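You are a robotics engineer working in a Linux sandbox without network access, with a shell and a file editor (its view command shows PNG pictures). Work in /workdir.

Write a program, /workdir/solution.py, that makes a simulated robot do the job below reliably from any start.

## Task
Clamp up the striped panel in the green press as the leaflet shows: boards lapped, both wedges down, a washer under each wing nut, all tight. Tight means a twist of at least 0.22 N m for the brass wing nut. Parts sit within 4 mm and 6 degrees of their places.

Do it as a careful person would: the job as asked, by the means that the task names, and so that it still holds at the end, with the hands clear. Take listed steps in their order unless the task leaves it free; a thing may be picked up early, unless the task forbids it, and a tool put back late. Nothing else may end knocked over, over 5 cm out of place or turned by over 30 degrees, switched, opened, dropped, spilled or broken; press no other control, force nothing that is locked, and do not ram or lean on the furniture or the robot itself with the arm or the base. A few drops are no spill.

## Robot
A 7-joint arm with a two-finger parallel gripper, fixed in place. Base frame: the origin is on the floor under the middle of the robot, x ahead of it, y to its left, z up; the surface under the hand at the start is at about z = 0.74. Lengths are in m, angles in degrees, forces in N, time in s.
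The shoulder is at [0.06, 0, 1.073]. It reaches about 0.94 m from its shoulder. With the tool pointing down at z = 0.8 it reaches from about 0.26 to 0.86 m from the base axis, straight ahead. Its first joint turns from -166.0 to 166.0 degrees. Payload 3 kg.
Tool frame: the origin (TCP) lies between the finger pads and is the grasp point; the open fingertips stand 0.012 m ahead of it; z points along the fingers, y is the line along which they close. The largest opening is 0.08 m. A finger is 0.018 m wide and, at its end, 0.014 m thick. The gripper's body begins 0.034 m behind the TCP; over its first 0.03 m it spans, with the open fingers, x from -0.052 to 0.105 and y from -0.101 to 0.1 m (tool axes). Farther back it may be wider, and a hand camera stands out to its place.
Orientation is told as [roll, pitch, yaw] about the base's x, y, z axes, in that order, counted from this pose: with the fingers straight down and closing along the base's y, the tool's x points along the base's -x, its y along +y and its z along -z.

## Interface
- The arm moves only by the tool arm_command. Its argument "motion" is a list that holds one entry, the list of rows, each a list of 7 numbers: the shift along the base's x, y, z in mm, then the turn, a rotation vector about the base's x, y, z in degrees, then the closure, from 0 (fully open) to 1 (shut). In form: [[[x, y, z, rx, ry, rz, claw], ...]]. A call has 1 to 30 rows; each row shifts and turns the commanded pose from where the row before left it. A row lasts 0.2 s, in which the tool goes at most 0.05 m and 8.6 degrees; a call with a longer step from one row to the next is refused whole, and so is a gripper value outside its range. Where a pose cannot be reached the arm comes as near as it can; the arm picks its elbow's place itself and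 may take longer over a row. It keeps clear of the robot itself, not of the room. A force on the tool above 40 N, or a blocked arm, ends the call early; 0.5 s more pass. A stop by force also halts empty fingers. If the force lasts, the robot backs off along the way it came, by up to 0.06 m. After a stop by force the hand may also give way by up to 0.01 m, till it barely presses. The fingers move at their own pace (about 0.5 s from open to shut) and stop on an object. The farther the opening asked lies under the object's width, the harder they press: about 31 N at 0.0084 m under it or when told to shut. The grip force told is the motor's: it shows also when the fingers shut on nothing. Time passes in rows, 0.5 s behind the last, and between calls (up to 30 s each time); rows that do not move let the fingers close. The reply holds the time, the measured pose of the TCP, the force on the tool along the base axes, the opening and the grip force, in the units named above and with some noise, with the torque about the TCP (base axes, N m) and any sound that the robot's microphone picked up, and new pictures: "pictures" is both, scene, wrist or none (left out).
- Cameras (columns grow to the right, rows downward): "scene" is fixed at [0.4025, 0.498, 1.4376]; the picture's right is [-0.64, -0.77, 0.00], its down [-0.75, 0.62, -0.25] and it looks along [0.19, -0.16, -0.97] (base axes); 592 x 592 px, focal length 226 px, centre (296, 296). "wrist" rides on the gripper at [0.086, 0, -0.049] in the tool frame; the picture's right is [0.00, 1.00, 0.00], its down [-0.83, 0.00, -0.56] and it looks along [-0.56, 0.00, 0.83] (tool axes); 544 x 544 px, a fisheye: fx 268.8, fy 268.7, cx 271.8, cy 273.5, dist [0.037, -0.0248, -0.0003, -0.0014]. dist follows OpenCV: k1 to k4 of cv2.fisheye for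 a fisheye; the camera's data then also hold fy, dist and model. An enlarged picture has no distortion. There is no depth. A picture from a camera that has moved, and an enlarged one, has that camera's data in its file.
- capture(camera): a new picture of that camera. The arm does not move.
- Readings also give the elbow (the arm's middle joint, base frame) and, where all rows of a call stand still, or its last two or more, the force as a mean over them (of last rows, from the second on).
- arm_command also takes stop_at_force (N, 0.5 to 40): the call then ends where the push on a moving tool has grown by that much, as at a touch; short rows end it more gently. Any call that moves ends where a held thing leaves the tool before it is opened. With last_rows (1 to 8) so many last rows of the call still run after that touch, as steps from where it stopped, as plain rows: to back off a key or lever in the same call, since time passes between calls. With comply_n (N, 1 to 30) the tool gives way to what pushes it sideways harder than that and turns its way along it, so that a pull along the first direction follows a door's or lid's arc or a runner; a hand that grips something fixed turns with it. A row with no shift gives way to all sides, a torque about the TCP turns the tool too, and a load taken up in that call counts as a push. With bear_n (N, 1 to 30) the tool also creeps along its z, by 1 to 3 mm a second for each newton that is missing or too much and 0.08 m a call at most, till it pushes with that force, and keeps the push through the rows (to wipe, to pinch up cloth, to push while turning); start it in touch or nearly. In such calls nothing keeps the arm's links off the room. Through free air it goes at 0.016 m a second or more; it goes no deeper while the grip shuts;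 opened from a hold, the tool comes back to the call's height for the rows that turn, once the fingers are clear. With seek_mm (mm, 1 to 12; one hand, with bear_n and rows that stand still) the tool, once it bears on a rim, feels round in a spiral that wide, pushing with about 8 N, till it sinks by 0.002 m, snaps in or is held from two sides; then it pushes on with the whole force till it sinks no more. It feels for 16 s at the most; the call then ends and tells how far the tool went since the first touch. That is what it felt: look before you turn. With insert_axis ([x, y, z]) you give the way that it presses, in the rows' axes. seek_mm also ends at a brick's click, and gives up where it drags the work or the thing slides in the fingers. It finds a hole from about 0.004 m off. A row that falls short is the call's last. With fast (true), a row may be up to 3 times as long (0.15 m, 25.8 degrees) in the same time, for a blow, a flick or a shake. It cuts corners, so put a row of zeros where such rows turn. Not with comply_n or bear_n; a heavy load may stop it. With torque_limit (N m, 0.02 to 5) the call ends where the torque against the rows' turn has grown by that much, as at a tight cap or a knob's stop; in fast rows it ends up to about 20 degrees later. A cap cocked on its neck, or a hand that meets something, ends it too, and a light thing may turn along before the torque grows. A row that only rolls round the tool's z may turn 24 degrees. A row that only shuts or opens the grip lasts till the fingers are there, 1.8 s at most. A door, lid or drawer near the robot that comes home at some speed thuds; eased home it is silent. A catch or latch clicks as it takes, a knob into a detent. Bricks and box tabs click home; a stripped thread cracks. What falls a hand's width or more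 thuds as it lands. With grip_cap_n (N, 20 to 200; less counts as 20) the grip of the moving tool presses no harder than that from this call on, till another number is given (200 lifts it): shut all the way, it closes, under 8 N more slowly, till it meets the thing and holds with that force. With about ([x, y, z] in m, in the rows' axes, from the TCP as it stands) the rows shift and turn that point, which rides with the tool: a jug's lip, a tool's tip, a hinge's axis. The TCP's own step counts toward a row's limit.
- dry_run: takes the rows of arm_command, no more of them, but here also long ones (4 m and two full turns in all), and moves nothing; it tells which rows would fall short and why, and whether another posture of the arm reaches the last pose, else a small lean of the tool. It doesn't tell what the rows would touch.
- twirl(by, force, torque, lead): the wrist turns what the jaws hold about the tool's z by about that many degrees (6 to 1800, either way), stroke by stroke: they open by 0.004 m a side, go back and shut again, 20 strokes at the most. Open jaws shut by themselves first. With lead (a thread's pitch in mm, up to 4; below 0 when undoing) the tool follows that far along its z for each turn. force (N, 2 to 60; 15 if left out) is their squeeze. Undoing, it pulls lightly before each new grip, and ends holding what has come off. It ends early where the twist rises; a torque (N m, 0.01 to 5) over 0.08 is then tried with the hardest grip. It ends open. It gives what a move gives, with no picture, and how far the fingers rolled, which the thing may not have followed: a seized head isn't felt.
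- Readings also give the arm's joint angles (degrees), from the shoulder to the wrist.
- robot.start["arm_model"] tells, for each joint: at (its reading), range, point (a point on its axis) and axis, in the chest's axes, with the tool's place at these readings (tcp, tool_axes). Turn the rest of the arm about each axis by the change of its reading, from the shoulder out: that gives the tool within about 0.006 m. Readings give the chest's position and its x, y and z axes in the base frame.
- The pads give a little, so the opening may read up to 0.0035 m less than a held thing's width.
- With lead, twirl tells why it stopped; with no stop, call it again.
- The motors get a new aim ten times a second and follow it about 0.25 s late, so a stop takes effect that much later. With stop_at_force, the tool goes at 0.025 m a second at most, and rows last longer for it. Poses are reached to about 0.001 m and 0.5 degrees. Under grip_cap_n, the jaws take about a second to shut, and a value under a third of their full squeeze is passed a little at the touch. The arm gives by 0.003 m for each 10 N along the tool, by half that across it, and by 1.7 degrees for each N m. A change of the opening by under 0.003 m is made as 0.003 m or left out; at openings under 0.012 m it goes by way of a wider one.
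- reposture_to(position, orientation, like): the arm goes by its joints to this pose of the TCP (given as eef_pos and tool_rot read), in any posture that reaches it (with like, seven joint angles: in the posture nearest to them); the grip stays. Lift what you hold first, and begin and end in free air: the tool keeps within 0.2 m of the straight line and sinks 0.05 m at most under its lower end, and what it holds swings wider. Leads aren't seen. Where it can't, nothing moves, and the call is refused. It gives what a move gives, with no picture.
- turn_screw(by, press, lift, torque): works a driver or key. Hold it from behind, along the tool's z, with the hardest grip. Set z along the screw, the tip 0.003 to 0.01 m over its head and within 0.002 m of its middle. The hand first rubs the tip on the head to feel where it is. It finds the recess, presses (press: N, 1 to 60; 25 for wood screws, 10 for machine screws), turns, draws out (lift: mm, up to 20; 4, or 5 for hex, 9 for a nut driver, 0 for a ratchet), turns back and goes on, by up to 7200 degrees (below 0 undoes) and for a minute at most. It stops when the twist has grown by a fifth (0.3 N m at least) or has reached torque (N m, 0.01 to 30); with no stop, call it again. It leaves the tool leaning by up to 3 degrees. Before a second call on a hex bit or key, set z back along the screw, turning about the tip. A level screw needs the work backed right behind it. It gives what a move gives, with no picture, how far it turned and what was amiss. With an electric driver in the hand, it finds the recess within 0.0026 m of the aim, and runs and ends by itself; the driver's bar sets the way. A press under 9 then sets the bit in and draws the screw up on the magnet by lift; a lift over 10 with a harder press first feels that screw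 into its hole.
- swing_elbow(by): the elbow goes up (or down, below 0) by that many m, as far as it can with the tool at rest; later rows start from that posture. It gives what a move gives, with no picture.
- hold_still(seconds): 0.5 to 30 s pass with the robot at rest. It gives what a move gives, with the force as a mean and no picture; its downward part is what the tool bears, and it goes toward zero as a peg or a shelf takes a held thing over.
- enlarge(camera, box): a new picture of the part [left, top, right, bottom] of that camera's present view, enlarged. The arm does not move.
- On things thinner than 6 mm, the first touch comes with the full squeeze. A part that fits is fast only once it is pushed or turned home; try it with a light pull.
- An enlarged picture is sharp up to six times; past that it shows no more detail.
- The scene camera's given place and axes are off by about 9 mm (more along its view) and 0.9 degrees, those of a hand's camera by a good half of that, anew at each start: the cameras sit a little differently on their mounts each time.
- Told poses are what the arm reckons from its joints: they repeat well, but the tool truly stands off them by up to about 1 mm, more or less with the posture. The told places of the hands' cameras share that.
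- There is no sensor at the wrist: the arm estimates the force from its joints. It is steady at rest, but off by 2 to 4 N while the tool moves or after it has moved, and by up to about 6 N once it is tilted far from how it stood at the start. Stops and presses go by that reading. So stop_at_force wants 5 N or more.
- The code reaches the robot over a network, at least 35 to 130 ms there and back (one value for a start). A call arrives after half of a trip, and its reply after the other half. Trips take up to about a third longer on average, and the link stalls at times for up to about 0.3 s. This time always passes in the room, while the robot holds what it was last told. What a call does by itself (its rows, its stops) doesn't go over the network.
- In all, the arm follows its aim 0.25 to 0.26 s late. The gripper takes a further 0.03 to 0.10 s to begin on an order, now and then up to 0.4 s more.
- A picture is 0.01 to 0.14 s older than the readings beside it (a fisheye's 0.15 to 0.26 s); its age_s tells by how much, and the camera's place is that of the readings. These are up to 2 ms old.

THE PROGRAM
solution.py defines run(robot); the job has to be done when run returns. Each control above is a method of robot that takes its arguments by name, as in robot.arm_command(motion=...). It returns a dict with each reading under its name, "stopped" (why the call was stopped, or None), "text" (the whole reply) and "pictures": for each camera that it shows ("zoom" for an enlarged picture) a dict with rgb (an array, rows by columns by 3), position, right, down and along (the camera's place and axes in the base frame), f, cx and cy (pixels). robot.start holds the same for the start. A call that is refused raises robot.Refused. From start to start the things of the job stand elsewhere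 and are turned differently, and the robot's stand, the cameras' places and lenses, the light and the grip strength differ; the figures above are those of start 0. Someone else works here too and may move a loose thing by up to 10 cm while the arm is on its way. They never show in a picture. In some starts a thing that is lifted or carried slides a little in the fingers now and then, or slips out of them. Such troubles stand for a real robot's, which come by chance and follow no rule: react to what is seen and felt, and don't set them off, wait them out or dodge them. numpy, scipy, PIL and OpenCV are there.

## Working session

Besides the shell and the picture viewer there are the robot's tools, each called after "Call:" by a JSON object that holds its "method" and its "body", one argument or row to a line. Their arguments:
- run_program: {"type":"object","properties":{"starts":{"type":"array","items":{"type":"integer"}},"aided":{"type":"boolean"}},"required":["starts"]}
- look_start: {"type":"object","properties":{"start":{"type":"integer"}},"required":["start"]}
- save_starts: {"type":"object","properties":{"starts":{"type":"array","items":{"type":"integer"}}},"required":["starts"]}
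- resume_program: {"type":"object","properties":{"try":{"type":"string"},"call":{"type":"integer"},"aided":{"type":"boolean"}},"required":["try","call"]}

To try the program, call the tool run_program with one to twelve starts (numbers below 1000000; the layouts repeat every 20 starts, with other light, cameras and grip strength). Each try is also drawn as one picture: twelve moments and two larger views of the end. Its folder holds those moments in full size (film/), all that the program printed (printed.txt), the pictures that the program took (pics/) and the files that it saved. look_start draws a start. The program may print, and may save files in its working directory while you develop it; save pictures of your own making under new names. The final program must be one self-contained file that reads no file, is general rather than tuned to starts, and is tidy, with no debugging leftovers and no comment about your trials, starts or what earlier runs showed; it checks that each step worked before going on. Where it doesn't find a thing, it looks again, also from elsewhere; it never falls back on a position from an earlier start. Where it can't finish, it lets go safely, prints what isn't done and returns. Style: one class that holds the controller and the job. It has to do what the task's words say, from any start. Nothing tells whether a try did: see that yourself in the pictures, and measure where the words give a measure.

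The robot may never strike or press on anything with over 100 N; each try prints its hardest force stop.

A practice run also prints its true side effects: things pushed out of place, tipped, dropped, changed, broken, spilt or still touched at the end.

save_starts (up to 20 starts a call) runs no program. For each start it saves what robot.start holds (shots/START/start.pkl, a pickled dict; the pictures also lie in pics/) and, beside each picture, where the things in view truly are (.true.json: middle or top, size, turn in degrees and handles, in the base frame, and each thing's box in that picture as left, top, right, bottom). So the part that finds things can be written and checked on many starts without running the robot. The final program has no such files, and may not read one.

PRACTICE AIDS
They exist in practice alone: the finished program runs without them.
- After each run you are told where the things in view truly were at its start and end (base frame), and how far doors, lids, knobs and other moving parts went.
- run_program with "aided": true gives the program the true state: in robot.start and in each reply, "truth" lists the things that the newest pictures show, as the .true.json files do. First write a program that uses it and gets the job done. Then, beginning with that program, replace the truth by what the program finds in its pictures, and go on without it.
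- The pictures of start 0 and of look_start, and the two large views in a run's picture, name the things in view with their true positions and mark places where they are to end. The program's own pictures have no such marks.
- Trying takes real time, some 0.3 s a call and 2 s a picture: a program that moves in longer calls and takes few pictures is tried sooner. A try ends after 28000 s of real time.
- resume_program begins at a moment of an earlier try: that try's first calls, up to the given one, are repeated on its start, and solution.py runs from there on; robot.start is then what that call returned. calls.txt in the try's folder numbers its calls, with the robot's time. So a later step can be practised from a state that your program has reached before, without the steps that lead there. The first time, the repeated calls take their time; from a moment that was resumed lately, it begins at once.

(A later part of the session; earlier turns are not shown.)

```bash
cd /workdir && cat src/c_motion.py src/e_arm.py
```

```text
# ---------------------------------------------------------------- paths

CRUISE_Z = BENCH_Z + 0.11
LANE = (-0.36, -0.07, 0), (0.36, -0.03, 1)
APPROACH = 0.045
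MOST_LEAN = 60
RELEASE_SLACK = 3 * MM
HAND_MARGIN = 2.2 * MM
SIDESTEP = np.array([5, 3, 8]) * MM
FEELERS = np.array([(0, 0), (0, 0), (1.1, 0), (-1.1, 0), (0, 1), (0, -1)]) * MM
STILL = np.zeros(6)


class Mishap(Exception):
    """A step did not go as planned."""


class OutOfReach(Mishap):
    """The arm cannot come to a pose."""


class Impasse(Mishap):
    """A part is not found, or cannot be taken."""


def lean_of(tool):
    return angle_between(tool[:3, 2], -UP)


def lean_and_yaw(frame):
    """A tool pose as a lean from the vertical, then a yaw that the wrist reaches without wrapping."""
    lean = rotation_between(-UP, frame[:3, 2])
    middle = heading(frame[:3, 3]) + 45
    yaw = middle + wrapped(heading(-lean.T @ frame[:3, 0]) - middle)
    return turn(UP, -yaw) @ Rotation.from_matrix(lean).as_rotvec(degrees=True), yaw


def poses_between(start, end, stride):
    """The poses of a straight move, a row apart. A last row of 3 mm lands the arm within about 0.2 mm."""
    (lean, yaw), (end_lean, end_yaw) = lean_and_yaw(start), lean_and_yaw(end)
    shift = end[:3, 3] - start[:3, 3]
    length = np.linalg.norm(shift) / MM
    angle = abs(end_yaw - yaw) + np.linalg.norm(end_lean - lean)
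    if length < 0.05 and angle < 0.05:
        return [start]
    tail = 3 / length if length > 6 and stride > 3 else 0
    rows = int(np.ceil(max(length * (1 - tail) / stride, angle / 8)))
    shares = np.unique([*np.linspace(0, 1 - tail, rows + 1), 1])
    axes = [turn(UP, yaw + (end_yaw - yaw) * share) @ turn(lean + (end_lean - lean) * share, 1) @ FINGERS_DOWN
            for share in np.minimum(shares / (1 - tail), 1)]
    return [pose(start[:3, 3] + shift * share, rotation) for share, rotation in zip(shares, axes)]


def rows_between(start, end, stride):
    way = poses_between(start, end, stride)
    return [np.r_[(after - before)[:3, 3] / MM,
                  Rotation.from_matrix(after[:3, :3] @ before[:3, :3].T).as_rotvec(degrees=True)]
            for before, after in zip(way, way[1:])]


def roll_rows(degrees, stride=22.5):
    """Rows that turn the hand about the vertical, clockwise if below 0."""
    count = max(1, int(np.ceil(abs(degrees) / stride)))
    return [(0, 0, 0, 0, 0, degrees / count)] * count


def along_tool(tool, length):
    return shifted(tool, tool[:3, 2] * length)


def hand_gap(tool, opening, obstacles, most=6 * MM):
    """How far the hand is from the bench and the obstacles, up to a most."""
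    hand = hand_parts(tool, opening, "body")
    most = min(most, *(lowest(part) - BENCH_Z for part in hand))
    for part, obstacle in product(hand, obstacles):
        if most > 0:
            most = gap_between(part, obstacle, most)
    return most


# ---------------------------------------------------------------- grips and places

NUT_GRIP = 10.5 * MM
NUT_FLATS = 22.5


def grips(centre, width, yaws, pitches=(0,), shifts=(0,), backs=(0,), sides=(0,), rolls=(0,), cost=0.0,
          exact=True):
    """Tool poses in a part's axes (mm). Only an exact grip will do to put the part into the press.

    Shifts go along the part, the first being the best; backs and sides move the pads off the centre.
    """
    return [SimpleNamespace(
        pose=pose((centre + shift * tool_axes(yaw)[:, 0]) * MM, tool_axes(yaw, pitch) @ turn((1, 0, 0), roll))
        @ pose((side * MM, 0, -back * MM)), width=width * MM, exact=exact,
        cost=cost + abs(pitch) / 30 + abs(roll) / 10 + abs(shift - shifts[0]) / 25 + (back + abs(side)) / 3)
        for yaw, pitch, shift, back, side, roll in product(yaws, pitches, shifts, backs, sides, rolls)]


def board_grips(middle, width):
    """A board goes into the press held by its upper half. To move it, it may also be held by its full width."""
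    top, yaws, pitches = (middle, 0, 14.2), (90, -90), (0, -15, 15, -30, 30)
    return (grips(top, width, yaws, shifts=(8, -6, 25))
            + grips(top, width, yaws, pitches, (0, -20, 20), exact=False)
            + grips(top, width, yaws, backs=(1.2,), cost=2, exact=False)
            + grips((0, 0, 6), 36.5, yaws, pitches, (0, -25, 25, -45, 45, -65, 65), (0, 2, 4), cost=0.5, exact=False))


GRIPS = {
    "caul": grips((0, 0, 12), 22, (0, 180), shifts=(42, 30, 55, 70), backs=(0, 2))
    + grips((0, 0, 12), 22, (0, 180), [20], shifts=(30, 25, 20, 15, 10), backs=(0, 2), cost=0.5)
    + grips((0, 0, 10), 22, (0, 180), (0, -20, 20, -35, 35), (0, *range(-130, 131, 20)), (0, 3), exact=False)
    + grips((0, 0, 0), 16, (0, 180), shifts=(0, -40, 40, -80, 80), backs=(15,), rolls=(90, -90), exact=False),
    "first board": board_grips(-3.1, 29.8),
    "lapped board": board_grips(-3.1, 29.8),
    "last board": board_grips(0, 36),
    "wedge": [grip for width, yaws in ((25.2, (90, -90)), (22, (0, 180))) for grip in
              grips((0, 0, 19), width, yaws, (0, -15, 15), backs=(0, 4, 8))
              + grips((0, 0, 12), width, yaws, range(-135, 136, 5), backs=(3, 7, 10), exact=False)]
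    + [grip for height, yaw in product((0, -10, 10, -20, 20), range(0, 360, 90)) for grip in
       grips((0, 0, height), 22.6 + height / 9 if yaw % 180 else 22, [yaw], (-115, -90, -65, 65, 90, 115),
             backs=(7, 12, 15), rolls=(0, -15, 15), cost=6 + abs(height) / 10, exact=False)]
    + grips((0, 0, 0), 52, range(0, 360, 15), backs=(5, 10), rolls=(90, -90), exact=False),
    "washer": grips((0, 0, 10.8), 24, range(0, 360, 15))
    + [grip for pitch in (-15, -28, 25, 35, 45) for grip in
       grips((0, 0, 9 * np.sin(np.radians(abs(pitch))) - 1.2), 24, range(0, 360, 15), [pitch],
             [np.copysign(6, pitch)], [12], exact=False)],
    "nut": grips(UP * NUT_GRIP / MM, 19.1, (-NUT_FLATS, 180 - NUT_FLATS), backs=(0, 2))
    + grips(UP * NUT_GRIP / MM, 19.1, (NUT_FLATS, 180 + NUT_FLATS, 0, 180), backs=(0, 2), cost=0.3)
    + grips((0, 0, 4), 19.1, (0, 180), range(-45, 46, 15), backs=(3, 6), cost=1, exact=False)
    + grips((0, 0, 10), 40.2, (90, -90), range(-165, 166, 3), backs=(6, 9), sides=(0, -6, 6), exact=False)
    + grips((0, 0, 7), 39.5, (90, -90), range(-165, 166, 5), backs=(9,), sides=(0, -6, 6), cost=6, exact=False)
    + grips((0, 0, 10), 39.3, (70, 110, -70, -110), range(-105, 106, 5), backs=(4, 6), sides=(0, -6, 6), cost=3,
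            exact=False),
}


def order(kind, x, y, z, turns=(0, 180), most_drop=20, walnut=False):
    """A place in the press (mm), the ways that a part may be turned there and how far it may slide in."""
    return SimpleNamespace(kind=kind, walnut=walnut, most_drop=most_drop * MM,
                           seats=[pose(np.array([x, y, z]) * MM, turn(UP, angle)) for angle in turns])


PANEL = [("first board", True), ("lapped board", False), ("lapped board", True),
         ("lapped board", False), ("lapped board", True), ("last board", False)]
FIRST_BOARD_X, BOARD_PITCH, BOARD_GAP = -83.2, 30, 0.7
WEDGE_DOWN = 64.7
THREAD_PITCH = 1.25 * MM
NUT_GAP = 0.2 * MM
NUT_SWEEP = 0.05
NUT_TORQUES = (0.5, 0.7)
STROKE_END = -45
# From which tilt and height a part that is let go still comes to rest upright.
RIGHTS_ITSELF = {"caul": (46, 30 * MM), "board": (20, 6 * MM), "wedge": (12, 6 * MM), "washer": (20, 6 * MM),
                 "nut": (44, 6 * MM)}
UPRIGHT = 0.67
ONLY_MOVED, SHUNNED = 50, 7
MAT_PLACES = (0.33, -0.33)
SEARCH_ROUNDS = [(MAT_PLACES, 0.34), ((0.4, 0, -0.4), 0.28), ((0.5, 0.2, -0.2, -0.5), 0.24)]
MOST_MISHAPS, MOST_IMPASSES = 10, 3


def cheapest_first(pairs):
    return sorted(pairs, key=lambda pair: pair[1])


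def ways_to_stand(kind, grip):
    """(attitude, cost) pairs in which a gripped part can be let go over a mat so that it ends upright."""
    most_tilt, most_drop = RIGHTS_ITSELF[family_of(kind)]
    axis, ways = unit(np.cross(grip.pose[:3, 2], -UP)), []
    for tilt in np.arange(0, min(lean_of(grip.pose), most_tilt) + 0.1, 2)[::-1]:
        tool = resting(kind, (0, 0), turn(axis, tilt), most_drop).pose @ grip.pose
        if min(map(lowest, hand_parts(tool, grip.width + 2 * RELEASE_SLACK, "body"))) < HAND_MARGIN:
            break
        ways.append((turn(axis, tilt), tilt / 3))
    return ways[-5:]


def behind(part, way, axes, level):
    """The tool's pose with the shut fingers just over a level, ready to push a part along a way."""
    tips = block((-9, 9), (-14.4, 14.4), (-4, 12)) * MM @ axes.T
    corners = part.shape.points @ part.pose[:3, :3].T
    place = part.pose[:3, 3] + way * ((corners @ way).min() - (tips @ way).max() - 4 * MM)
    return pose((*place[:2], level + 2 * MM - tips[:, 2].min()), axes)


def sunk_by(part, supports):
    """How far a thin part seems to lie under the surface that it rests on."""
    depth = height_under(part.pose[:3, 3], supports) - lowest(part) if part.kind == "washer" else 0.0
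    return depth if 0 < depth < 2 * MM else 0.0


def settled(kind, frame, level):
    """A part as it comes to rest on a level: upright if it nearly is, else in the same attitude."""
    righted = rotation_between(frame[:3, 2], UP) if frame[2, 2] > UPRIGHT else np.eye(3)
    return resting(kind, frame[:3, 3], righted @ frame[:3, :3], level)


def sits_at(part, goal):
    """Whether a part is upright, in line and close to a goal; wedges and nuts may be higher or lower."""
    off = inverse(goal) @ part.pose
    below, above = {"wedge": (6, 15), "nut": (10, 2)}.get(part.kind, (2.5, 2.5))
    in_line = part.kind in ("washer", "nut") or abs(wrapped(heading(off[:3, 0]), 180)) < 5
    return (np.linalg.norm(off[:2, 3]) < 4 * MM and -below < off[2, 3] / MM < above
            and angle_between(off[:3, 2], UP) < 5 and in_line)


# ---------------------------------------------------------------- the controller and the job

class PanelClamper:
    def __init__(self, robot):
        self.robot = robot
        self.reading = robot.start
        self.claw = 0.0
        self.arm = {key: np.array(value, float) for key, value in robot.start["arm_model"].items()}
        self.arm["axis"] = unit(self.arm["axis"])
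        self.arm["tool"] = pose(self.arm["tcp"],
                                Rotation.from_matrix(self.arm["tool_axes"].T).as_matrix())
        self.chest = pose(robot.start["chest position"], np.array(robot.start["chest axes"]).T)
        self.lens = robot.start["pictures"]["wrist"]
        self.told_mount = inverse(self.tool) @ camera_pose(self.lens)
        self.mount = self.told_mount
        self.press = None
        self.bench = None
        self.furniture = []
        self.placed = []
        self.loose = []
        self.wanted = None
        self.held = None
        self.failed_picks = []
        self.false_patches = []

    # ------------------------------------------------------------ moving

    @property
    def tool(self):
        tilt = Rotation.from_euler("xyz", self.reading["tool_rot"], degrees=True).as_matrix()
        return pose(self.reading["eef_pos"], tilt @ FINGERS_DOWN)

    @property
    def opening(self):
        return self.reading["gripper_width"]

    def joints_for(self, target):
        return solve_joints(self.arm, inverse(self.chest) @ target)

    def command(self, rows, **options):
        """Runs rows of shifts (mm) and turns (degrees); tells whether all of them ran."""
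        rows = [[*map(float, row), self.claw] for row in rows]
        for first in range(0, len(rows), 30):
            self.reading = self.robot.arm_command(motion=[rows[first:first + 30]], **options)
            if self.reading["stopped"] or "out of reach" in self.reading["text"]:
                return False
        return True

    def move(self, *targets, stride=40, rest=0, **options):
        """Goes straight from pose to pose, by stride mm a row, and rests for some rows."""
        rows, start = [], self.tool
        for target in targets:
            rows += rows_between(start, target, stride)
            start = target
        return self.command(rows + [STILL] * rest, **options)

    def settle(self, target, tolerance):
        """Comes to a pose finely. The arm ignores steps under 1 mm, so it goes by way of a lift."""
        for _ in range(3):
            if np.linalg.norm(self.tool[:3, 3] - target[:3, 3]) < tolerance:
                return
            self.move(shifted(target, 3 * MM * UP))
            self.move(target, rest=1)

    def set_opening(self, opening):
        self.claw = float(np.clip(1 - opening / FULL_OPENING, 0, 1))
        self.command([STILL] * 2)

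    def carried(self, tool):
        """The hand and what it holds, were the tool at this pose."""
        load = [thing(self.held.kind, tool @ self.held.in_hand)] if self.held else []
        return hand_parts(tool, self.opening, "body") + load

    def leeway(self, tool):
        """How far the wrist, the hand and its load are from tall things."""
        tall = [part for part in self.furniture if part.kind in ("wall", "wall lamp", "leaflet")]
        moving = [thing("wrist", along_tool(tool, -0.21)), *self.carried(tool)]
        return min((gap_between(*pair, 0.03) for pair in product(moving, tall)), default=0.03)

    def in_reach(self, tool):
        """A pose in the air, moved as far away from the robot as the arm needs."""
        outward = 0.01 * unit(tool[:3, 3] * (1, 1, 0))
        return next((shifted(tool, outward * step) for step in range(20)
                     if self.joints_for(shifted(tool, outward * (step - 1))) is not None), tool)

    def route(self, target, short_cut):
        """Stops up in the air on the way to a pose; by the middle of the bench where a straight way is not clear."""
        ends = [self.in_reach(shifted(end, UP * max(0.0, CRUISE_Z - min(map(lowest, self.carried(end))))))
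                for end in (self.tool, target)]
        way, needed = poses_between(*ends, 40), 0.8 * min(map(self.leeway, ends))
        if short_cut and all(self.leeway(step) >= needed and self.joints_for(step) is not None for step in way):
            return ends
        lane = [way[0], way[len(way) // 2], way[-1]]
        if self.bench is not None:
            lane = [pose(apply(self.bench, np.clip(apply(inverse(self.bench), stop[:3, 3]), *LANE)), stop[:3, :3])
                    for stop in lane]
        return [ends[0], *map(self.in_reach, lane), ends[1]]

    def travel(self, target, rest=0):
        """Goes up, over everything on the bench, and down to a pose."""
        for short_cut in (True, False):
            if self.move(*self.route(target, short_cut), target, rest=rest):
                return
            if self.reading["stopped"]:
                raise Mishap(f"the arm was stopped on its way: {self.reading['stopped']}")
            self.lift_elbow(tolerance=0)
        raise OutOfReach("the arm did not reach its goal")

    def lift_elbow(self, tolerance=12):
        """The elbow wanders sideways over long moves; this brings it back over the arm."""
        joints = self.joints_for(self.tool)
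        if joints is not None and abs(joints[4] - self.reading["joint angles"][4]) < tolerance:
            return
        place = self.tool[:2, 3] * np.clip(1, *np.array([0.4, 0.62]) / np.linalg.norm(self.tool[:2, 3]))
        high = pose((*place, max(self.tool[2, 3], CRUISE_Z + 0.06)), tool_axes(lean_and_yaw(self.tool)[1]))
        joints = self.joints_for(high)
        if not self.move(*self.route(high, short_cut=True), high) and not self.reading["stopped"]:
            self.move(high, stride=15)
        if joints is not None and self.tool[2, 3] > CRUISE_Z:
            with suppress(self.robot.Refused):
                self.reading = self.robot.reposture_to(
                    position=high[:3, 3].tolist(), orientation=[0, 0, heading(-high[:3, 0])], like=joints.tolist())

    # ------------------------------------------------------------ looking

    def look(self, points):
        """An enlarged picture of the wrist camera that spans these points."""
        where = picture_pixels(self.lens, apply(inverse(self.tool @ self.mount), points))
        middle = np.clip((where.min(0) + where.max(0)) / 2, 90, 454)
        half = np.clip((where.max(0) - where.min(0)) / 2, 45, None)
        box = np.clip([*(middle - half), *(middle + half)], 40, 504).astype(int).tolist()
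        picture = self.robot.enlarge(camera="wrist", box=box)["pictures"]["zoom"]
        tool = camera_pose(picture) @ inverse(self.told_mount)
        return make_view(picture, tool, self.mount, self.opening)

    def bring_camera(self, eye, yaw, pitches=(0, -10, -20)):
        """Brings the camera to a place, or as near to it as the arm reaches."""
        for shift in sorted(lattice((240, 240, 0), 20), key=np.linalg.norm):
            for pitch in pitches:
                axes = tool_axes(yaw, pitch)
                target = pose(eye + shift - axes @ self.mount[:3, 3], axes)
                if (0.33 < np.linalg.norm(target[:2, 3]) < 0.9 and self.leeway(target) > 0.025
                        and self.joints_for(target) is not None):
                    self.travel(target, rest=2)
                    return
        raise OutOfReach("a viewpoint is out of reach")

    def look_round(self, centre, points, yaw, offsets, pitches=(0, -10, -20)):
        """Pictures of points from several places, given as offsets (ahead, left, up) from a centre."""
        views = []
        for offset in offsets:
            self.bring_camera(centre + turn(UP, yaw) @ offset, yaw, pitches)
            views.append(self.look(points))
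        return views

    def spot_press(self):
        """The rough pose of the press, from the first pictures or from a look round."""
        rough = green_base(self.robot.start["pictures"].values(), (0, 0), 0.9)
        for azimuth in (0, 45, -45, 90, -90):
            if rough is None:
                self.bring_camera(turn(UP, azimuth) @ (0.35, 0, 0) + (BENCH_Z + 0.38) * UP, azimuth, (20, 0))
                rough = green_base(self.robot.capture(camera="wrist")["pictures"].values(), (0, 0), 0.9)
        if rough is None:
            raise Mishap("the green press was not found")
        return rough

    def find_press(self):
        """Finds the press, and from it and the fingers how the camera truly sits on the hand."""
        rough = self.spot_press()
        for height in (0.28, 0.32, 0.25):
            centre, yaw = rough[:3, 3], heading(rough[:3, 1])
            frame = apply(rough, block((-185, 185), (-125, 125), (0, 60)) * MM)
            views = self.look_round(centre, frame, yaw, [(-0.06, 0, height + 0.06)], (20, 10, 0))
            self.lift_elbow()
            closer = green_base(self.robot.capture(camera="wrist")["pictures"].values(), centre[:2], 0.3)
            rough = rough if closer is None else closer
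            views += self.look_round(centre, frame, yaw, [(-0.15, 0.12, height), (-0.15, -0.12, height)])
            views += self.look_round(centre, frame, yaw + 90, [(-0.19, 0, height - 0.02)])
            self.travel(pose(apply(rough, (0, -0.04, 0.055)), tool_axes(yaw)), rest=2)
            views.append(self.look(apply(self.tool, block((0, 9), (-65, 65), (0, 60)) * MM)))
            press, mount = calibrate(rough, views, self.mount)
            if press.support > 0.55:
                break
        else:
            raise Mishap("the press does not look as it should")
        self.press, self.mount = press, mount
        self.bench = pose((*press.pose[:2, 3], BENCH_Z), turn(UP, self.facing - 90))
        self.furniture = [thing("wall", self.bench @ pose(rotation=spin) @ pose((BENCH_HALF_LENGTH, 0, 0)))
                          for spin in spins(UP, (0, 180))] + [thing("wall lamp", self.bench)]

    @property
    def facing(self):
        """The heading across the press, away from the robot."""
        away = heading(self.press.pose[:3, 3])
        return away + wrapped(heading(self.press.pose[:3, 1]) - away, 180)

    def shift_press(self, seen):
        """Moves the press, and what is in it, along the bench to where it was seen."""
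        change = inverse(self.press.pose) @ seen.pose
        self.press.pose = self.press.pose @ pose(change[:3, 3] * (1, 1, 0), turn(UP, heading(change[:3, 0])))
        for part in self.placed:
            part.pose = self.press.pose @ part.seat

    def follow_press(self, view, others=(), reach=2.5, doubt=spread((1, 1, 0.25), (0.02, 0.02, 0.15))):
        """Corrects the press's place by a view, which also makes up for the arm's error in this posture."""
        others, seen = [*self.placed, *others], thing("press", self.press.pose)
        fit(seen, [view], others, reach=reach, doubt=doubt, play=EXACT)
        if seen.support < 0.5:
            moved, = search([thing("press", self.press.pose)], [view], lattice((9, 9, 0), 1), 1, others)
            fit(moved, [view], others, reach=reach, doubt=doubt, play=EXACT)
            seen = moved if moved.support > seen.support + 0.15 else seen
        if seen.support > 0.3:
            self.shift_press(seen)
        return seen.support > 0.3

    def find_press_again(self):
        centre = self.press.pose[:3, 3]
        frame = apply(self.press.pose, block((-230, 230), (-170, 170), (0, 60)) * MM)
        view, = self.look_round(centre, frame, self.facing, [(-0.12, 0, 0.32)])
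        wide = dict(reach=6, doubt=spread((8, 8, 0.25), (0.02, 0.02, 2)))
        if not self.follow_press(view, **wide):
            guesses = [thing("press", self.press.pose @ pose(rotation=spin))
                       for spin in spins(UP, range(-30, 31, 2))]
            self.shift_press(search(guesses, [view], lattice((110, 110, 0), 5), 5, others=())[0])
            self.follow_press(view, **wide)
```

```bash
cd /workdir && cat src/g_handle.py
```

```text
    # ------------------------------------------------------------ planning

    def obstacles(self, without=None):
        return [part for part in self.furniture + self.fixed + self.loose if part is not without]

    def reaches(self, tool):
        """Whether the arm comes to a pose and to one before it, with reach to spare and its wrist clear."""
        for back in (APPROACH, 0):
            joints = self.joints_for(along_tool(tool, -back))
            if joints is None or joints[3] < 37 or abs(joints[4]) > 115 or not -190 < joints[6] < 100:
                return False
            links = [thing("flange", along_tool(tool, -back)),
                     thing("wrist", pose(apply(self.chest, arm_frames(self.arm, joints)[0][5])))]
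            if (min(map(lowest, links)) < BENCH_Z + 0.015
                    or any(gap_between(*pair, 0.01) < 0.01 for pair in product(links, self.obstacles()))):
                return False
        return True

    def pick_option(self, part, at, grip):
        """The slack of each finger and the risk of taking a part at a pose by a grip, or None."""
        if lean_of(at @ grip.pose) > MOST_LEAN:
            return None
        obstacles = self.obstacles(without=part)
        at = shifted(at, UP * sunk_by(thing(part.kind, at), obstacles))
        tool, gaps = at @ grip.pose, {}
        for slack in (5 * MM, 3.2 * MM, 2 * MM):
            gaps[slack] = min(slack, hand_gap(tool, grip.width + 2 * slack, [*obstacles, thing(part.kind, at)]))
            if gaps[slack] > 0.7 * slack:
                break
        slack = max(gaps, key=lambda slack: round(gaps[slack], 4))
        if gaps[slack] < 0.5 * MM:
            return None
        gap = min(gaps[slack], hand_gap(tool, grip.width, obstacles),
                  hand_gap(along_tool(tool, -0.012), grip.width + 2 * slack, obstacles))
        if gap < 0.5 * MM or not self.reaches(tool):
            return None
        shunned = sum(np.abs(tool - failed).max() < 0.02 for failed in self.failed_picks)
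        stretch = max(0.0, 46 - self.joints_for(tool)[3]) / 3
        return slack, lean_of(tool) / 30 + max(0.0, 3 - gap / MM) + stretch + SHUNNED * shunned

    def release_height(self, part, tool, width, most):
        """How far over a pose the hand must let go of a part to touch nothing, or None."""
        obstacles = self.obstacles(without=part)

        def clear(rise):
            return all(hand_gap(shifted(tool, UP * rise), width + extra, obstacles, HAND_MARGIN) >= HAND_MARGIN
                       for extra in (2 * RELEASE_SLACK, 0))

        rises = np.arange(0, most + 0.1 * MM, 0.5 * MM)
        first = 0 if clear(0) else bisect_left(rises, True, key=clear) if clear(most) else None
        if first is None or first == len(rises) or not self.reaches(shifted(tool, UP * rises[first])):
            return None
        return rises[first]

    def landing(self, part, grip, goals, most_drop, budget=np.inf, known=None):
        """The best of some (goal, cost) pairs, given cheapest first, to bring a gripped part to, or None."""
        best, known = None, {} if known is None else known
        for goal, cost in islice(goals, 48):
            if cost >= budget:
                break
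            tool = goal @ grip.pose
            key = tuple(tool.round(4).ravel())
            if key not in known:
                known[key] = self.release_height(part, tool, grip.width, most_drop)
            if known[key] is not None and cost + known[key] / (5 * MM) < budget:
                budget = cost + known[key] / (5 * MM)
                best = SimpleNamespace(part=part, grip=grip, goal=goal, drop=known[key], cost=budget)
        return best

    def plan(self, part, grips, goals_for, most_drop):
        """The cheapest way to take a part and to bring it to one of the goals for that grip, or None."""
        best, least, known = None, np.inf, {}
        for grip in sorted(grips, key=lambda grip: grip.cost):
            option = grip.cost < least and self.pick_option(part, part.pose, grip)
            if option:
                slack, risk = option
                plan = self.landing(part, grip, goals_for(grip), most_drop, least - grip.cost - risk, known)
                if plan:
                    plan.slack, plan.risk, plan.cost = slack, risk, plan.cost + grip.cost + risk
                    best, least = plan, plan.cost
        return best

    def plan_for_press(self, part, place):
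        """Brings a part to its place with the camera looking ahead, or with a nut, ready for a half turn."""
        goals = [self.press.pose @ seat for seat in place.seats]
        facing = self.facing
        if part.kind == "nut":
            facing = heading(goals[0][:3, 3]) + STROKE_END + 180

        def goals_for(grip):
            return cheapest_first((goal, abs(wrapped(heading(-(goal @ grip.pose)[:3, 0]) - facing)) / 120)
                                  for goal in goals)

        return self.plan(part, [grip for grip in GRIPS[part.kind] if grip.exact], goals_for, place.most_drop)

    def room_on(self, mat, part):
        """A function that tells how far points on a mat are from its edges and from other things."""
        step, corner = 4 * MM, SHAPES["mat"].points.max(0)[:2]

        def cells(points):
            return ((apply(inverse(mat.pose), points)[..., :2] + corner) / step + 1).astype(np.int32)

        free = np.pad(np.ones((2 * corner[::-1] / step).astype(int), np.uint8), 1)
        for other in self.obstacles(without=part):
            if other.kind != "mat":
                cv2.fillConvexPoly(free, cv2.convexHull(cells(apply(other.pose, other.shape.points))), 0)
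        room = cv2.distanceTransform(free, cv2.DIST_L2, 3) * step
        return lambda points: sample(room, cells(points), 0)

    def goals_aside(self, part):
        """A function that gives (goal, cost) pairs on the mats for a grip.

        The part is stood upright where an exact grip can take it; failing that it is only moved to
        where it can be stood upright.
        """
        rooms = [(apply(mat.pose, lattice((105, 150, 0), 15)), heading(mat.pose[:3, 0]), self.room_on(mat, part))
                 for mat in self.mats]
        outline, known = part.shape.skin[::1 + len(part.shape.skin) // 60], {}
        exact = [grip for grip in GRIPS[part.kind] if grip.exact]
        righting = [grip for grip in GRIPS[part.kind]
                    if lean_of(part.pose @ grip.pose) <= MOST_LEAN and ways_to_stand(part.kind, grip)]

        def spots_for(attitude, cost):
            for (spots, mat_yaw, room), tool_yaw in product(rooms, range(0, 360, 90)):
                turned = turn(UP, mat_yaw + tool_yaw) @ attitude
                gaps = room(spots[:, None] + outline @ turned.T).min(1)
                costs = (np.maximum(0.06 - gaps, 0) / 0.02 + np.abs(np.hypot(*spots.T[:2]) - 0.55) / 0.1
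                         + np.linalg.norm(spots - part.pose[:3, 3], axis=1) / 0.3 + np.where(gaps < 0.008, np.inf, 0))
                for _ in range(5):
                    spot = spots[costs.argmin()]
                    twist = abs(wrapped(mat_yaw + tool_yaw - heading(spot) - 30)) / 180
                    if costs.min() < np.inf:
                        yield resting(part.kind, spot, turned, MAT_Z).pose, cost + costs.min() + twist
                    costs[np.linalg.norm(spots - spot, axis=1) < 0.04] = np.inf

        def handy(goal):
            key = tuple(goal.round(3).ravel())
            if key not in known:
                known[key] = any(self.pick_option(part, settled(part.kind, goal, MAT_Z).pose, grip)
                                 for grip in (exact if goal[2, 2] > UPRIGHT else righting))
            return known[key]

        def goals_for(grip):
            goals = []
            for attitude, cost in ways_to_stand(part.kind, grip) or [(part.pose[:3, :3], ONLY_MOVED)]:
                tool_yaw = lean_and_yaw(pose(rotation=attitude) @ grip.pose)[1]
                goals += spots_for(turn(UP, -tool_yaw) @ attitude, cost)
            return (pair for pair in cheapest_first(goals) if handy(pair[0]))

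        return goals_for

    def plan_push(self, part):
        """The shortest push of the shut fingers that brings a part to where it can be taken, or None."""
        obstacles, middle = self.obstacles(without=part), part.pose[:3, 3]
        top = apply(part.pose, part.shape.points)[:, 2].max()
        levels = [level for level in (BENCH_Z, MAT_Z, lowest(part)) if level < top - 3.5 * MM]
        leans = spins(unit(np.cross(middle, UP)), (0, 15, 35) if np.hypot(*middle[:2]) > 0.6 else (0, -20))
        if gap_between(part, self.press, 0.05) < 0.05:
            leans += spins(self.press.pose[:3, 1] * np.sign(apply(inverse(self.press.pose), middle)[0]), (28, 45))
        angles = range(0, 360, 90 if part.shape.radius > 0.05 else 45)
        for length, angle in product((0.02, 0.035, 0.05, 0.07), angles):
            way = turn(UP, heading(long_axis(part)) + angle)[:, 0]
            moved = [thing(part.kind, shifted(part.pose, way * length * share)) for share in (0.3, 0.6, 1)]
            goal = settled(part.kind, moved[-1].pose, height_under(middle + way * length, self.mats + self.fixed))
            if (apply(inverse(self.bench), goal.pose[:3, 3])[1] < BENCH_FRONT + 0.02
                    or any(gap_between(*pair) < -1.5 * MM for pair in product([*moved, goal], obstacles))):
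                continue
            for lean, level, twist in product(leans, levels, (90, -90, 0, 180)):
                start = behind(part, way, lean @ tool_axes(heading(way) + twist), level)
                path = [shifted(start, way * step) for step in np.linspace(0, length + 4 * MM, 4)]
                if all(hand_gap(tool, 0, obstacles) > MM and self.reaches(tool) for tool in path):
                    if any(self.pick_option(part, goal.pose, grip) for grip in GRIPS[part.kind]):
                        return SimpleNamespace(part=part, start=start, end=path[-1], goal=goal.pose)
                    break
        return None

    # ------------------------------------------------------------ handling

    def lower(self, target, force=8):
        """Goes to a pose, the last stretch slowly; tells whether it got there without a touch."""
        way = target[:3, 3] - self.tool[:3, 3]
        near = shifted(target, -unit(way) * min(np.linalg.norm(way), 0.012))
        rows = rows_between(self.tool, near, 4.5) + rows_between(near, target, 2.5)
        return self.command(rows, stop_at_force=force)

    def look_at(self, part, margin=0.01, ahead=0.03):
        """A picture of a part, or of as much of it as is not farther ahead of the fingers than this."""
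        points = apply(inverse(self.tool) @ part.pose, part.shape.skin)
        points = points[points[:, 0] > min(-ahead, points[:, 0].max() - 0.06)]
        return self.look(apply(self.tool, points + margin * unit(points - points.mean(0))))

    def see_again(self, part):
        """Takes a part off the loose ones, makes sure that it is still there and corrects its pose."""
        self.loose.remove(part)
        self.wanted = part
        fit(part, [self.look_at(part)], self.obstacles(), reach=2.5, doubt=spread((1.5, 1.5, 0.4), (0.5, 0.5, 1.5)))
        if part.support < 0.35:
            raise Mishap(f"the {part.kind} is no longer where it was")

    def pick(self, plan):
        part, grip = plan.part, plan.grip
        self.failed_picks.append(part.pose @ grip.pose)
        self.set_opening(grip.width + 2 * plan.slack)
        self.travel(along_tool(part.pose @ grip.pose, -APPROACH), rest=2)
        self.see_again(part)
        tool = part.pose @ grip.pose
        self.move(along_tool(tool, -0.028), stride=15)
        if not self.lower(tool) or np.linalg.norm((self.tool - tool)[:3, 3]) > 2 * MM:
            raise Mishap(f"the fingers did not get round the {part.kind}")
        self.set_opening(0)
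        if not -4.5 * MM < self.opening - grip.width < 2 * MM:
            raise Mishap(f"the fingers did not close on the {part.kind}")
        self.failed_picks.pop()
        part.taken_as = shifted(inverse(grip.pose), (inverse(self.tool) @ tool)[:3, 3] * (1, 0, 1))
        if not self.move(shifted(self.tool, 0.015 * UP), stride=5, stop_at_force=12):
            raise Mishap(f"the {part.kind} did not come up")
        part.grip, part.in_hand, self.held = grip, part.taken_as, part

    def see_in_hand(self):
        """Finds how the held part sits in the fingers, which square it but may let it slide.

        Between two pictures the hand comes down a little, so that only the part keeps its place in them.
        """
        part, views = self.held, []
        for step in (None, SIDESTEP):
            if step is not None:
                self.move(self.tool @ pose(step), stride=6, rest=2)
            if self.opening < 2.5 * MM:
                raise Mishap(f"the {part.kind} has slipped out of the fingers")
            views.append(self.look_at(thing(part.kind, self.tool @ part.taken_as), 0.014, 0.09))
        view = views[1]
        view.layers += views[0].layers
        part.pose = view.tool @ part.taken_as
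        twists = spins((0, 1, 0), range(-24, 25, 3)) + spins(UP, (NUT_FLATS, -NUT_FLATS)) * (part.kind == "nut")
        doubts = spread((2, 0.3, 0.35), (0.3, 1.5, 0.3)), spread((4, 0.3, 4), (0.3, 5, 0.3))
        stayed = relocate(part, view, (), view.tool, twists, (12, 0, 9), doubts)
        if part.support < 0.2:
            raise Mishap(f"the {part.kind} does not sit well in the fingers")
        part.in_hand = inverse(view.tool) @ part.pose
        if not stayed:
            part.taken_as = part.in_hand

    def let_go(self):
        width, self.held = self.held.grip.width, None
        self.set_opening(width + 2 * RELEASE_SLACK)
        self.move(along_tool(self.tool, -APPROACH), stride=12, rest=2)

    def lay_aside(self, plan):
        """Sets the held part down on a mat, and sees how it has come to lie."""
        part = self.held
        self.travel(shifted(plan.goal, UP * 0.04) @ plan.grip.pose, rest=2)
        with suppress(Mishap):
            self.see_in_hand()
        target = plan.goal @ inverse(part.in_hand)
        drop = self.release_height(part, target, part.grip.width, plan.drop + 4 * MM)
        self.lower(shifted(plan.goal, UP * plan.drop) @ plan.grip.pose if drop is None
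                   else shifted(target, UP * drop))
        self.let_go()
        part.pose, self.wanted = plan.goal, None
        self.find_again(part, stayed=True)

    def push(self, plan):
        """Pushes a part along the bench, and sees how it has come to lie."""
        part = plan.part
        self.set_opening(0)
        self.travel(along_tool(plan.start, -APPROACH), rest=2)
        self.see_again(part)
        if not self.lower(plan.start):
            raise Mishap(f"the fingers did not get behind the {part.kind}")
        self.move(plan.end, stride=4, stop_at_force=12)
        self.move(shifted(self.tool, 3 * MM * unit((plan.start - plan.end)[:3, 3])))
        part.pose, self.wanted = plan.goal, None
        self.find_again(part, stayed=True)

    def plan_aside(self, parts):
        """The best way to lay one of some parts aside, or None."""
        plans = []
        for part in reversed(parts):
            if all(plan.cost > ONLY_MOVED for plan in plans):
                most_drop = RIGHTS_ITSELF[family_of(part.kind)][1]
                plans += filter(None, [self.plan(part, GRIPS[part.kind], self.goals_aside(part), most_drop)])
        return min(plans, key=lambda plan: plan.cost, default=None)

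    def make_handy(self, parts):
        """None of these parts can be taken as its place needs it: moves one of them, or what hems it in."""
        plan = self.plan_aside(parts)
        push = None if plan and plan.risk < SHUNNED else next(filter(None, map(self.plan_push, parts)), None)
        if push:
            return self.push(push)
        plan = plan or self.plan_aside([other for other in self.loose if other not in parts
                                        and any(gap_between(part, other, 0.03) < 0.03 for part in parts)])
        if plan is None:
            self.wanted = parts[0]
            self.loose.remove(parts[0])
            raise Impasse(f"there is no way to take the {parts[0].kind}")
        self.pick(plan)
        return self.lay_aside(plan)

    def fetch(self, place):
        """Takes a part for a place; returns the seat that its grip suits."""
        for _ in range(5):
            self.lift_elbow()
            parts = self.parts_for(place)
            if not parts:
                raise Impasse(f"no {place.kind} was found")
            parts = list(filter(self.on_press, parts)) or parts
            plans = []
            for part in parts:
                if all(plan.risk > 0.8 for plan in plans):
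                    plans += filter(None, [self.plan_for_press(part, place)])
            if plans:
                plan = min(plans, key=lambda plan: plan.cost)
                self.pick(plan)
                return inverse(self.press.pose) @ plan.goal
            self.make_handy(parts)
        raise Mishap(f"the {place.kind} does not come to lie as it is needed")

    def free_hand(self):
        """After a mishap: sets down what is still held, opens the fingers and draws back."""
        self.command([STILL] * 2)
        part = self.held
        if part:
            part.pose = self.tool @ part.in_hand
        if part and self.opening > 2.5 * MM:
            self.move(shifted(self.tool, 0.02 * UP), stride=6)
            plan = self.landing(part, part.grip, self.goals_aside(part)(part.grip), 0.02)
            if plan is None:
                raise Mishap(f"there is no room to set the {part.kind} down")
            self.lay_aside(plan)
        else:
            self.held = None
            if self.claw == 1 and self.opening > 2.5 * MM:
                self.set_opening(self.opening + 0.008)
            self.move(along_tool(self.tool, -APPROACH), stride=12)

    def recover(self):
        self.free_hand()
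        self.set_opening(FULL_OPENING)
        self.find_press_again()
        part, self.wanted = self.wanted, None
        if part:
            self.find_again(part, stayed=self.on_press(part))

    def persist(self, what, action, *arguments):
        """Does something, and tries anew after a mishap."""
        mishaps = []
        while len(mishaps) < MOST_MISHAPS and mishaps.count(Impasse) < MOST_IMPASSES:
            try:
                if mishaps:
                    self.recover()
                return action(*arguments)
            except Mishap as mishap:
                print(f"A try with the {what} failed: {mishap}.")
                mishaps.append(type(mishap))
        raise Mishap(f"every try with the {what} failed")

    def install(self, place, put):
        """Fetches a part and puts it in its place, unless a try that seemed to fail has left it there."""
        def attempt():
            for part, seat in product(self.loose, place.seats):
                if part.kind == place.kind and sits_at(part, self.press.pose @ seat):
                    self.loose.remove(part)
                    return self.count_in(part)
            return put(self.fetch(place), place.most_drop)

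        return self.persist(place.kind, attempt)

    # ------------------------------------------------------------ putting parts in

    def hand_at(self, x, y, z):
        """The tool's pose at a point of the press (mm), the fingers closing along the press."""
        return pose(apply(self.press.pose, np.array([x, y, z]) * MM),
                    tool_axes(self.facing))

    def hover(self, seat):
        """Holds the part just over its seat; returns the tool's pose that would put it there."""
        part, rise = self.held, 0.0

        def tool_over_seat(height):
            return self.press.pose @ shifted(seat, UP * height) @ inverse(part.in_hand)

        def check_press():
            part.pose = self.tool @ part.in_hand
            view = self.look(apply(self.tool, block((-30, 75), (-60, 60), (5, 50)) * MM))
            if not self.follow_press(view, [part]):
                raise Mishap("the press is no longer where it was")

        while min(gap_between(self.carried(tool_over_seat(rise))[-1], other) for other in self.fixed) < 3 * MM:
            rise += MM
        self.travel(tool_over_seat(rise + 0.03), rest=2)
        check_press()
        for _ in range(3):
            before = part.in_hand
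            self.move(tool_over_seat(rise + 0.012) @ pose(-SIDESTEP), stride=6, rest=2)
            check_press()
            self.see_in_hand()
            if angle_between(before[:3, 2], part.in_hand[:3, 2]) < 4:
                break
        self.move(tool_over_seat(rise + 0.006), tool_over_seat(rise), stride=6, rest=1)
        self.settle(tool_over_seat(rise), 0.25 * MM)
        return tool_over_seat(0)

    def insert(self, seat, most_drop, force=8, short=2 * MM):
        """Lowers the held part toward its seat, as far as the hand has room. If it sticks, tries beside that."""
        part = self.held
        for aside in FEELERS:
            seated = self.hover(shifted(seat, (seat @ inverse(part.in_hand))[:3, :2] @ aside))
            drop = self.release_height(part, seated, part.grip.width, most_drop + 4 * MM)
            if drop is None:
                raise Mishap(f"the {part.kind} has slid too far in the fingers")
            self.lower(shifted(seated, UP * drop), force)
            if self.tool[2, 3] < seated[2, 3] + drop + short:
                return
            self.move(shifted(self.tool, 0.01 * UP), stride=5)
        raise Mishap(f"the {part.kind} did not go in")

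    def see_placed(self, part, seat):
        """Finds a part that was let go near its seat; tells whether it sits there."""
        part.pose = self.press.pose @ seat
        view = self.look(apply(self.tool, block((-60, 90), (-80, 80), (45, 80)) * MM))
        self.follow_press(view, [part])
        part.pose = self.press.pose @ seat
        relocate(part, view, self.fixed, part.pose, spins(UP, np.linspace(-3, 3, 9)), (6, 0, 0),
                 [spread((2, 0.7, 0.7), 1)] * 2)
        return part.support > 0.28 and sits_at(part, self.press.pose @ seat)

    def count_in(self, part):
        part.seat, self.wanted = inverse(self.press.pose) @ part.pose, None
        self.placed.append(part)
        return part

    def put(self, seat, most_drop):
        part = self.held
        self.insert(seat, most_drop)
        self.let_go()
        if not self.see_placed(part, seat):
            part.pose = self.press.pose @ seat
            raise Mishap(f"the {part.kind} does not sit in its place")
        return self.count_in(part)
```

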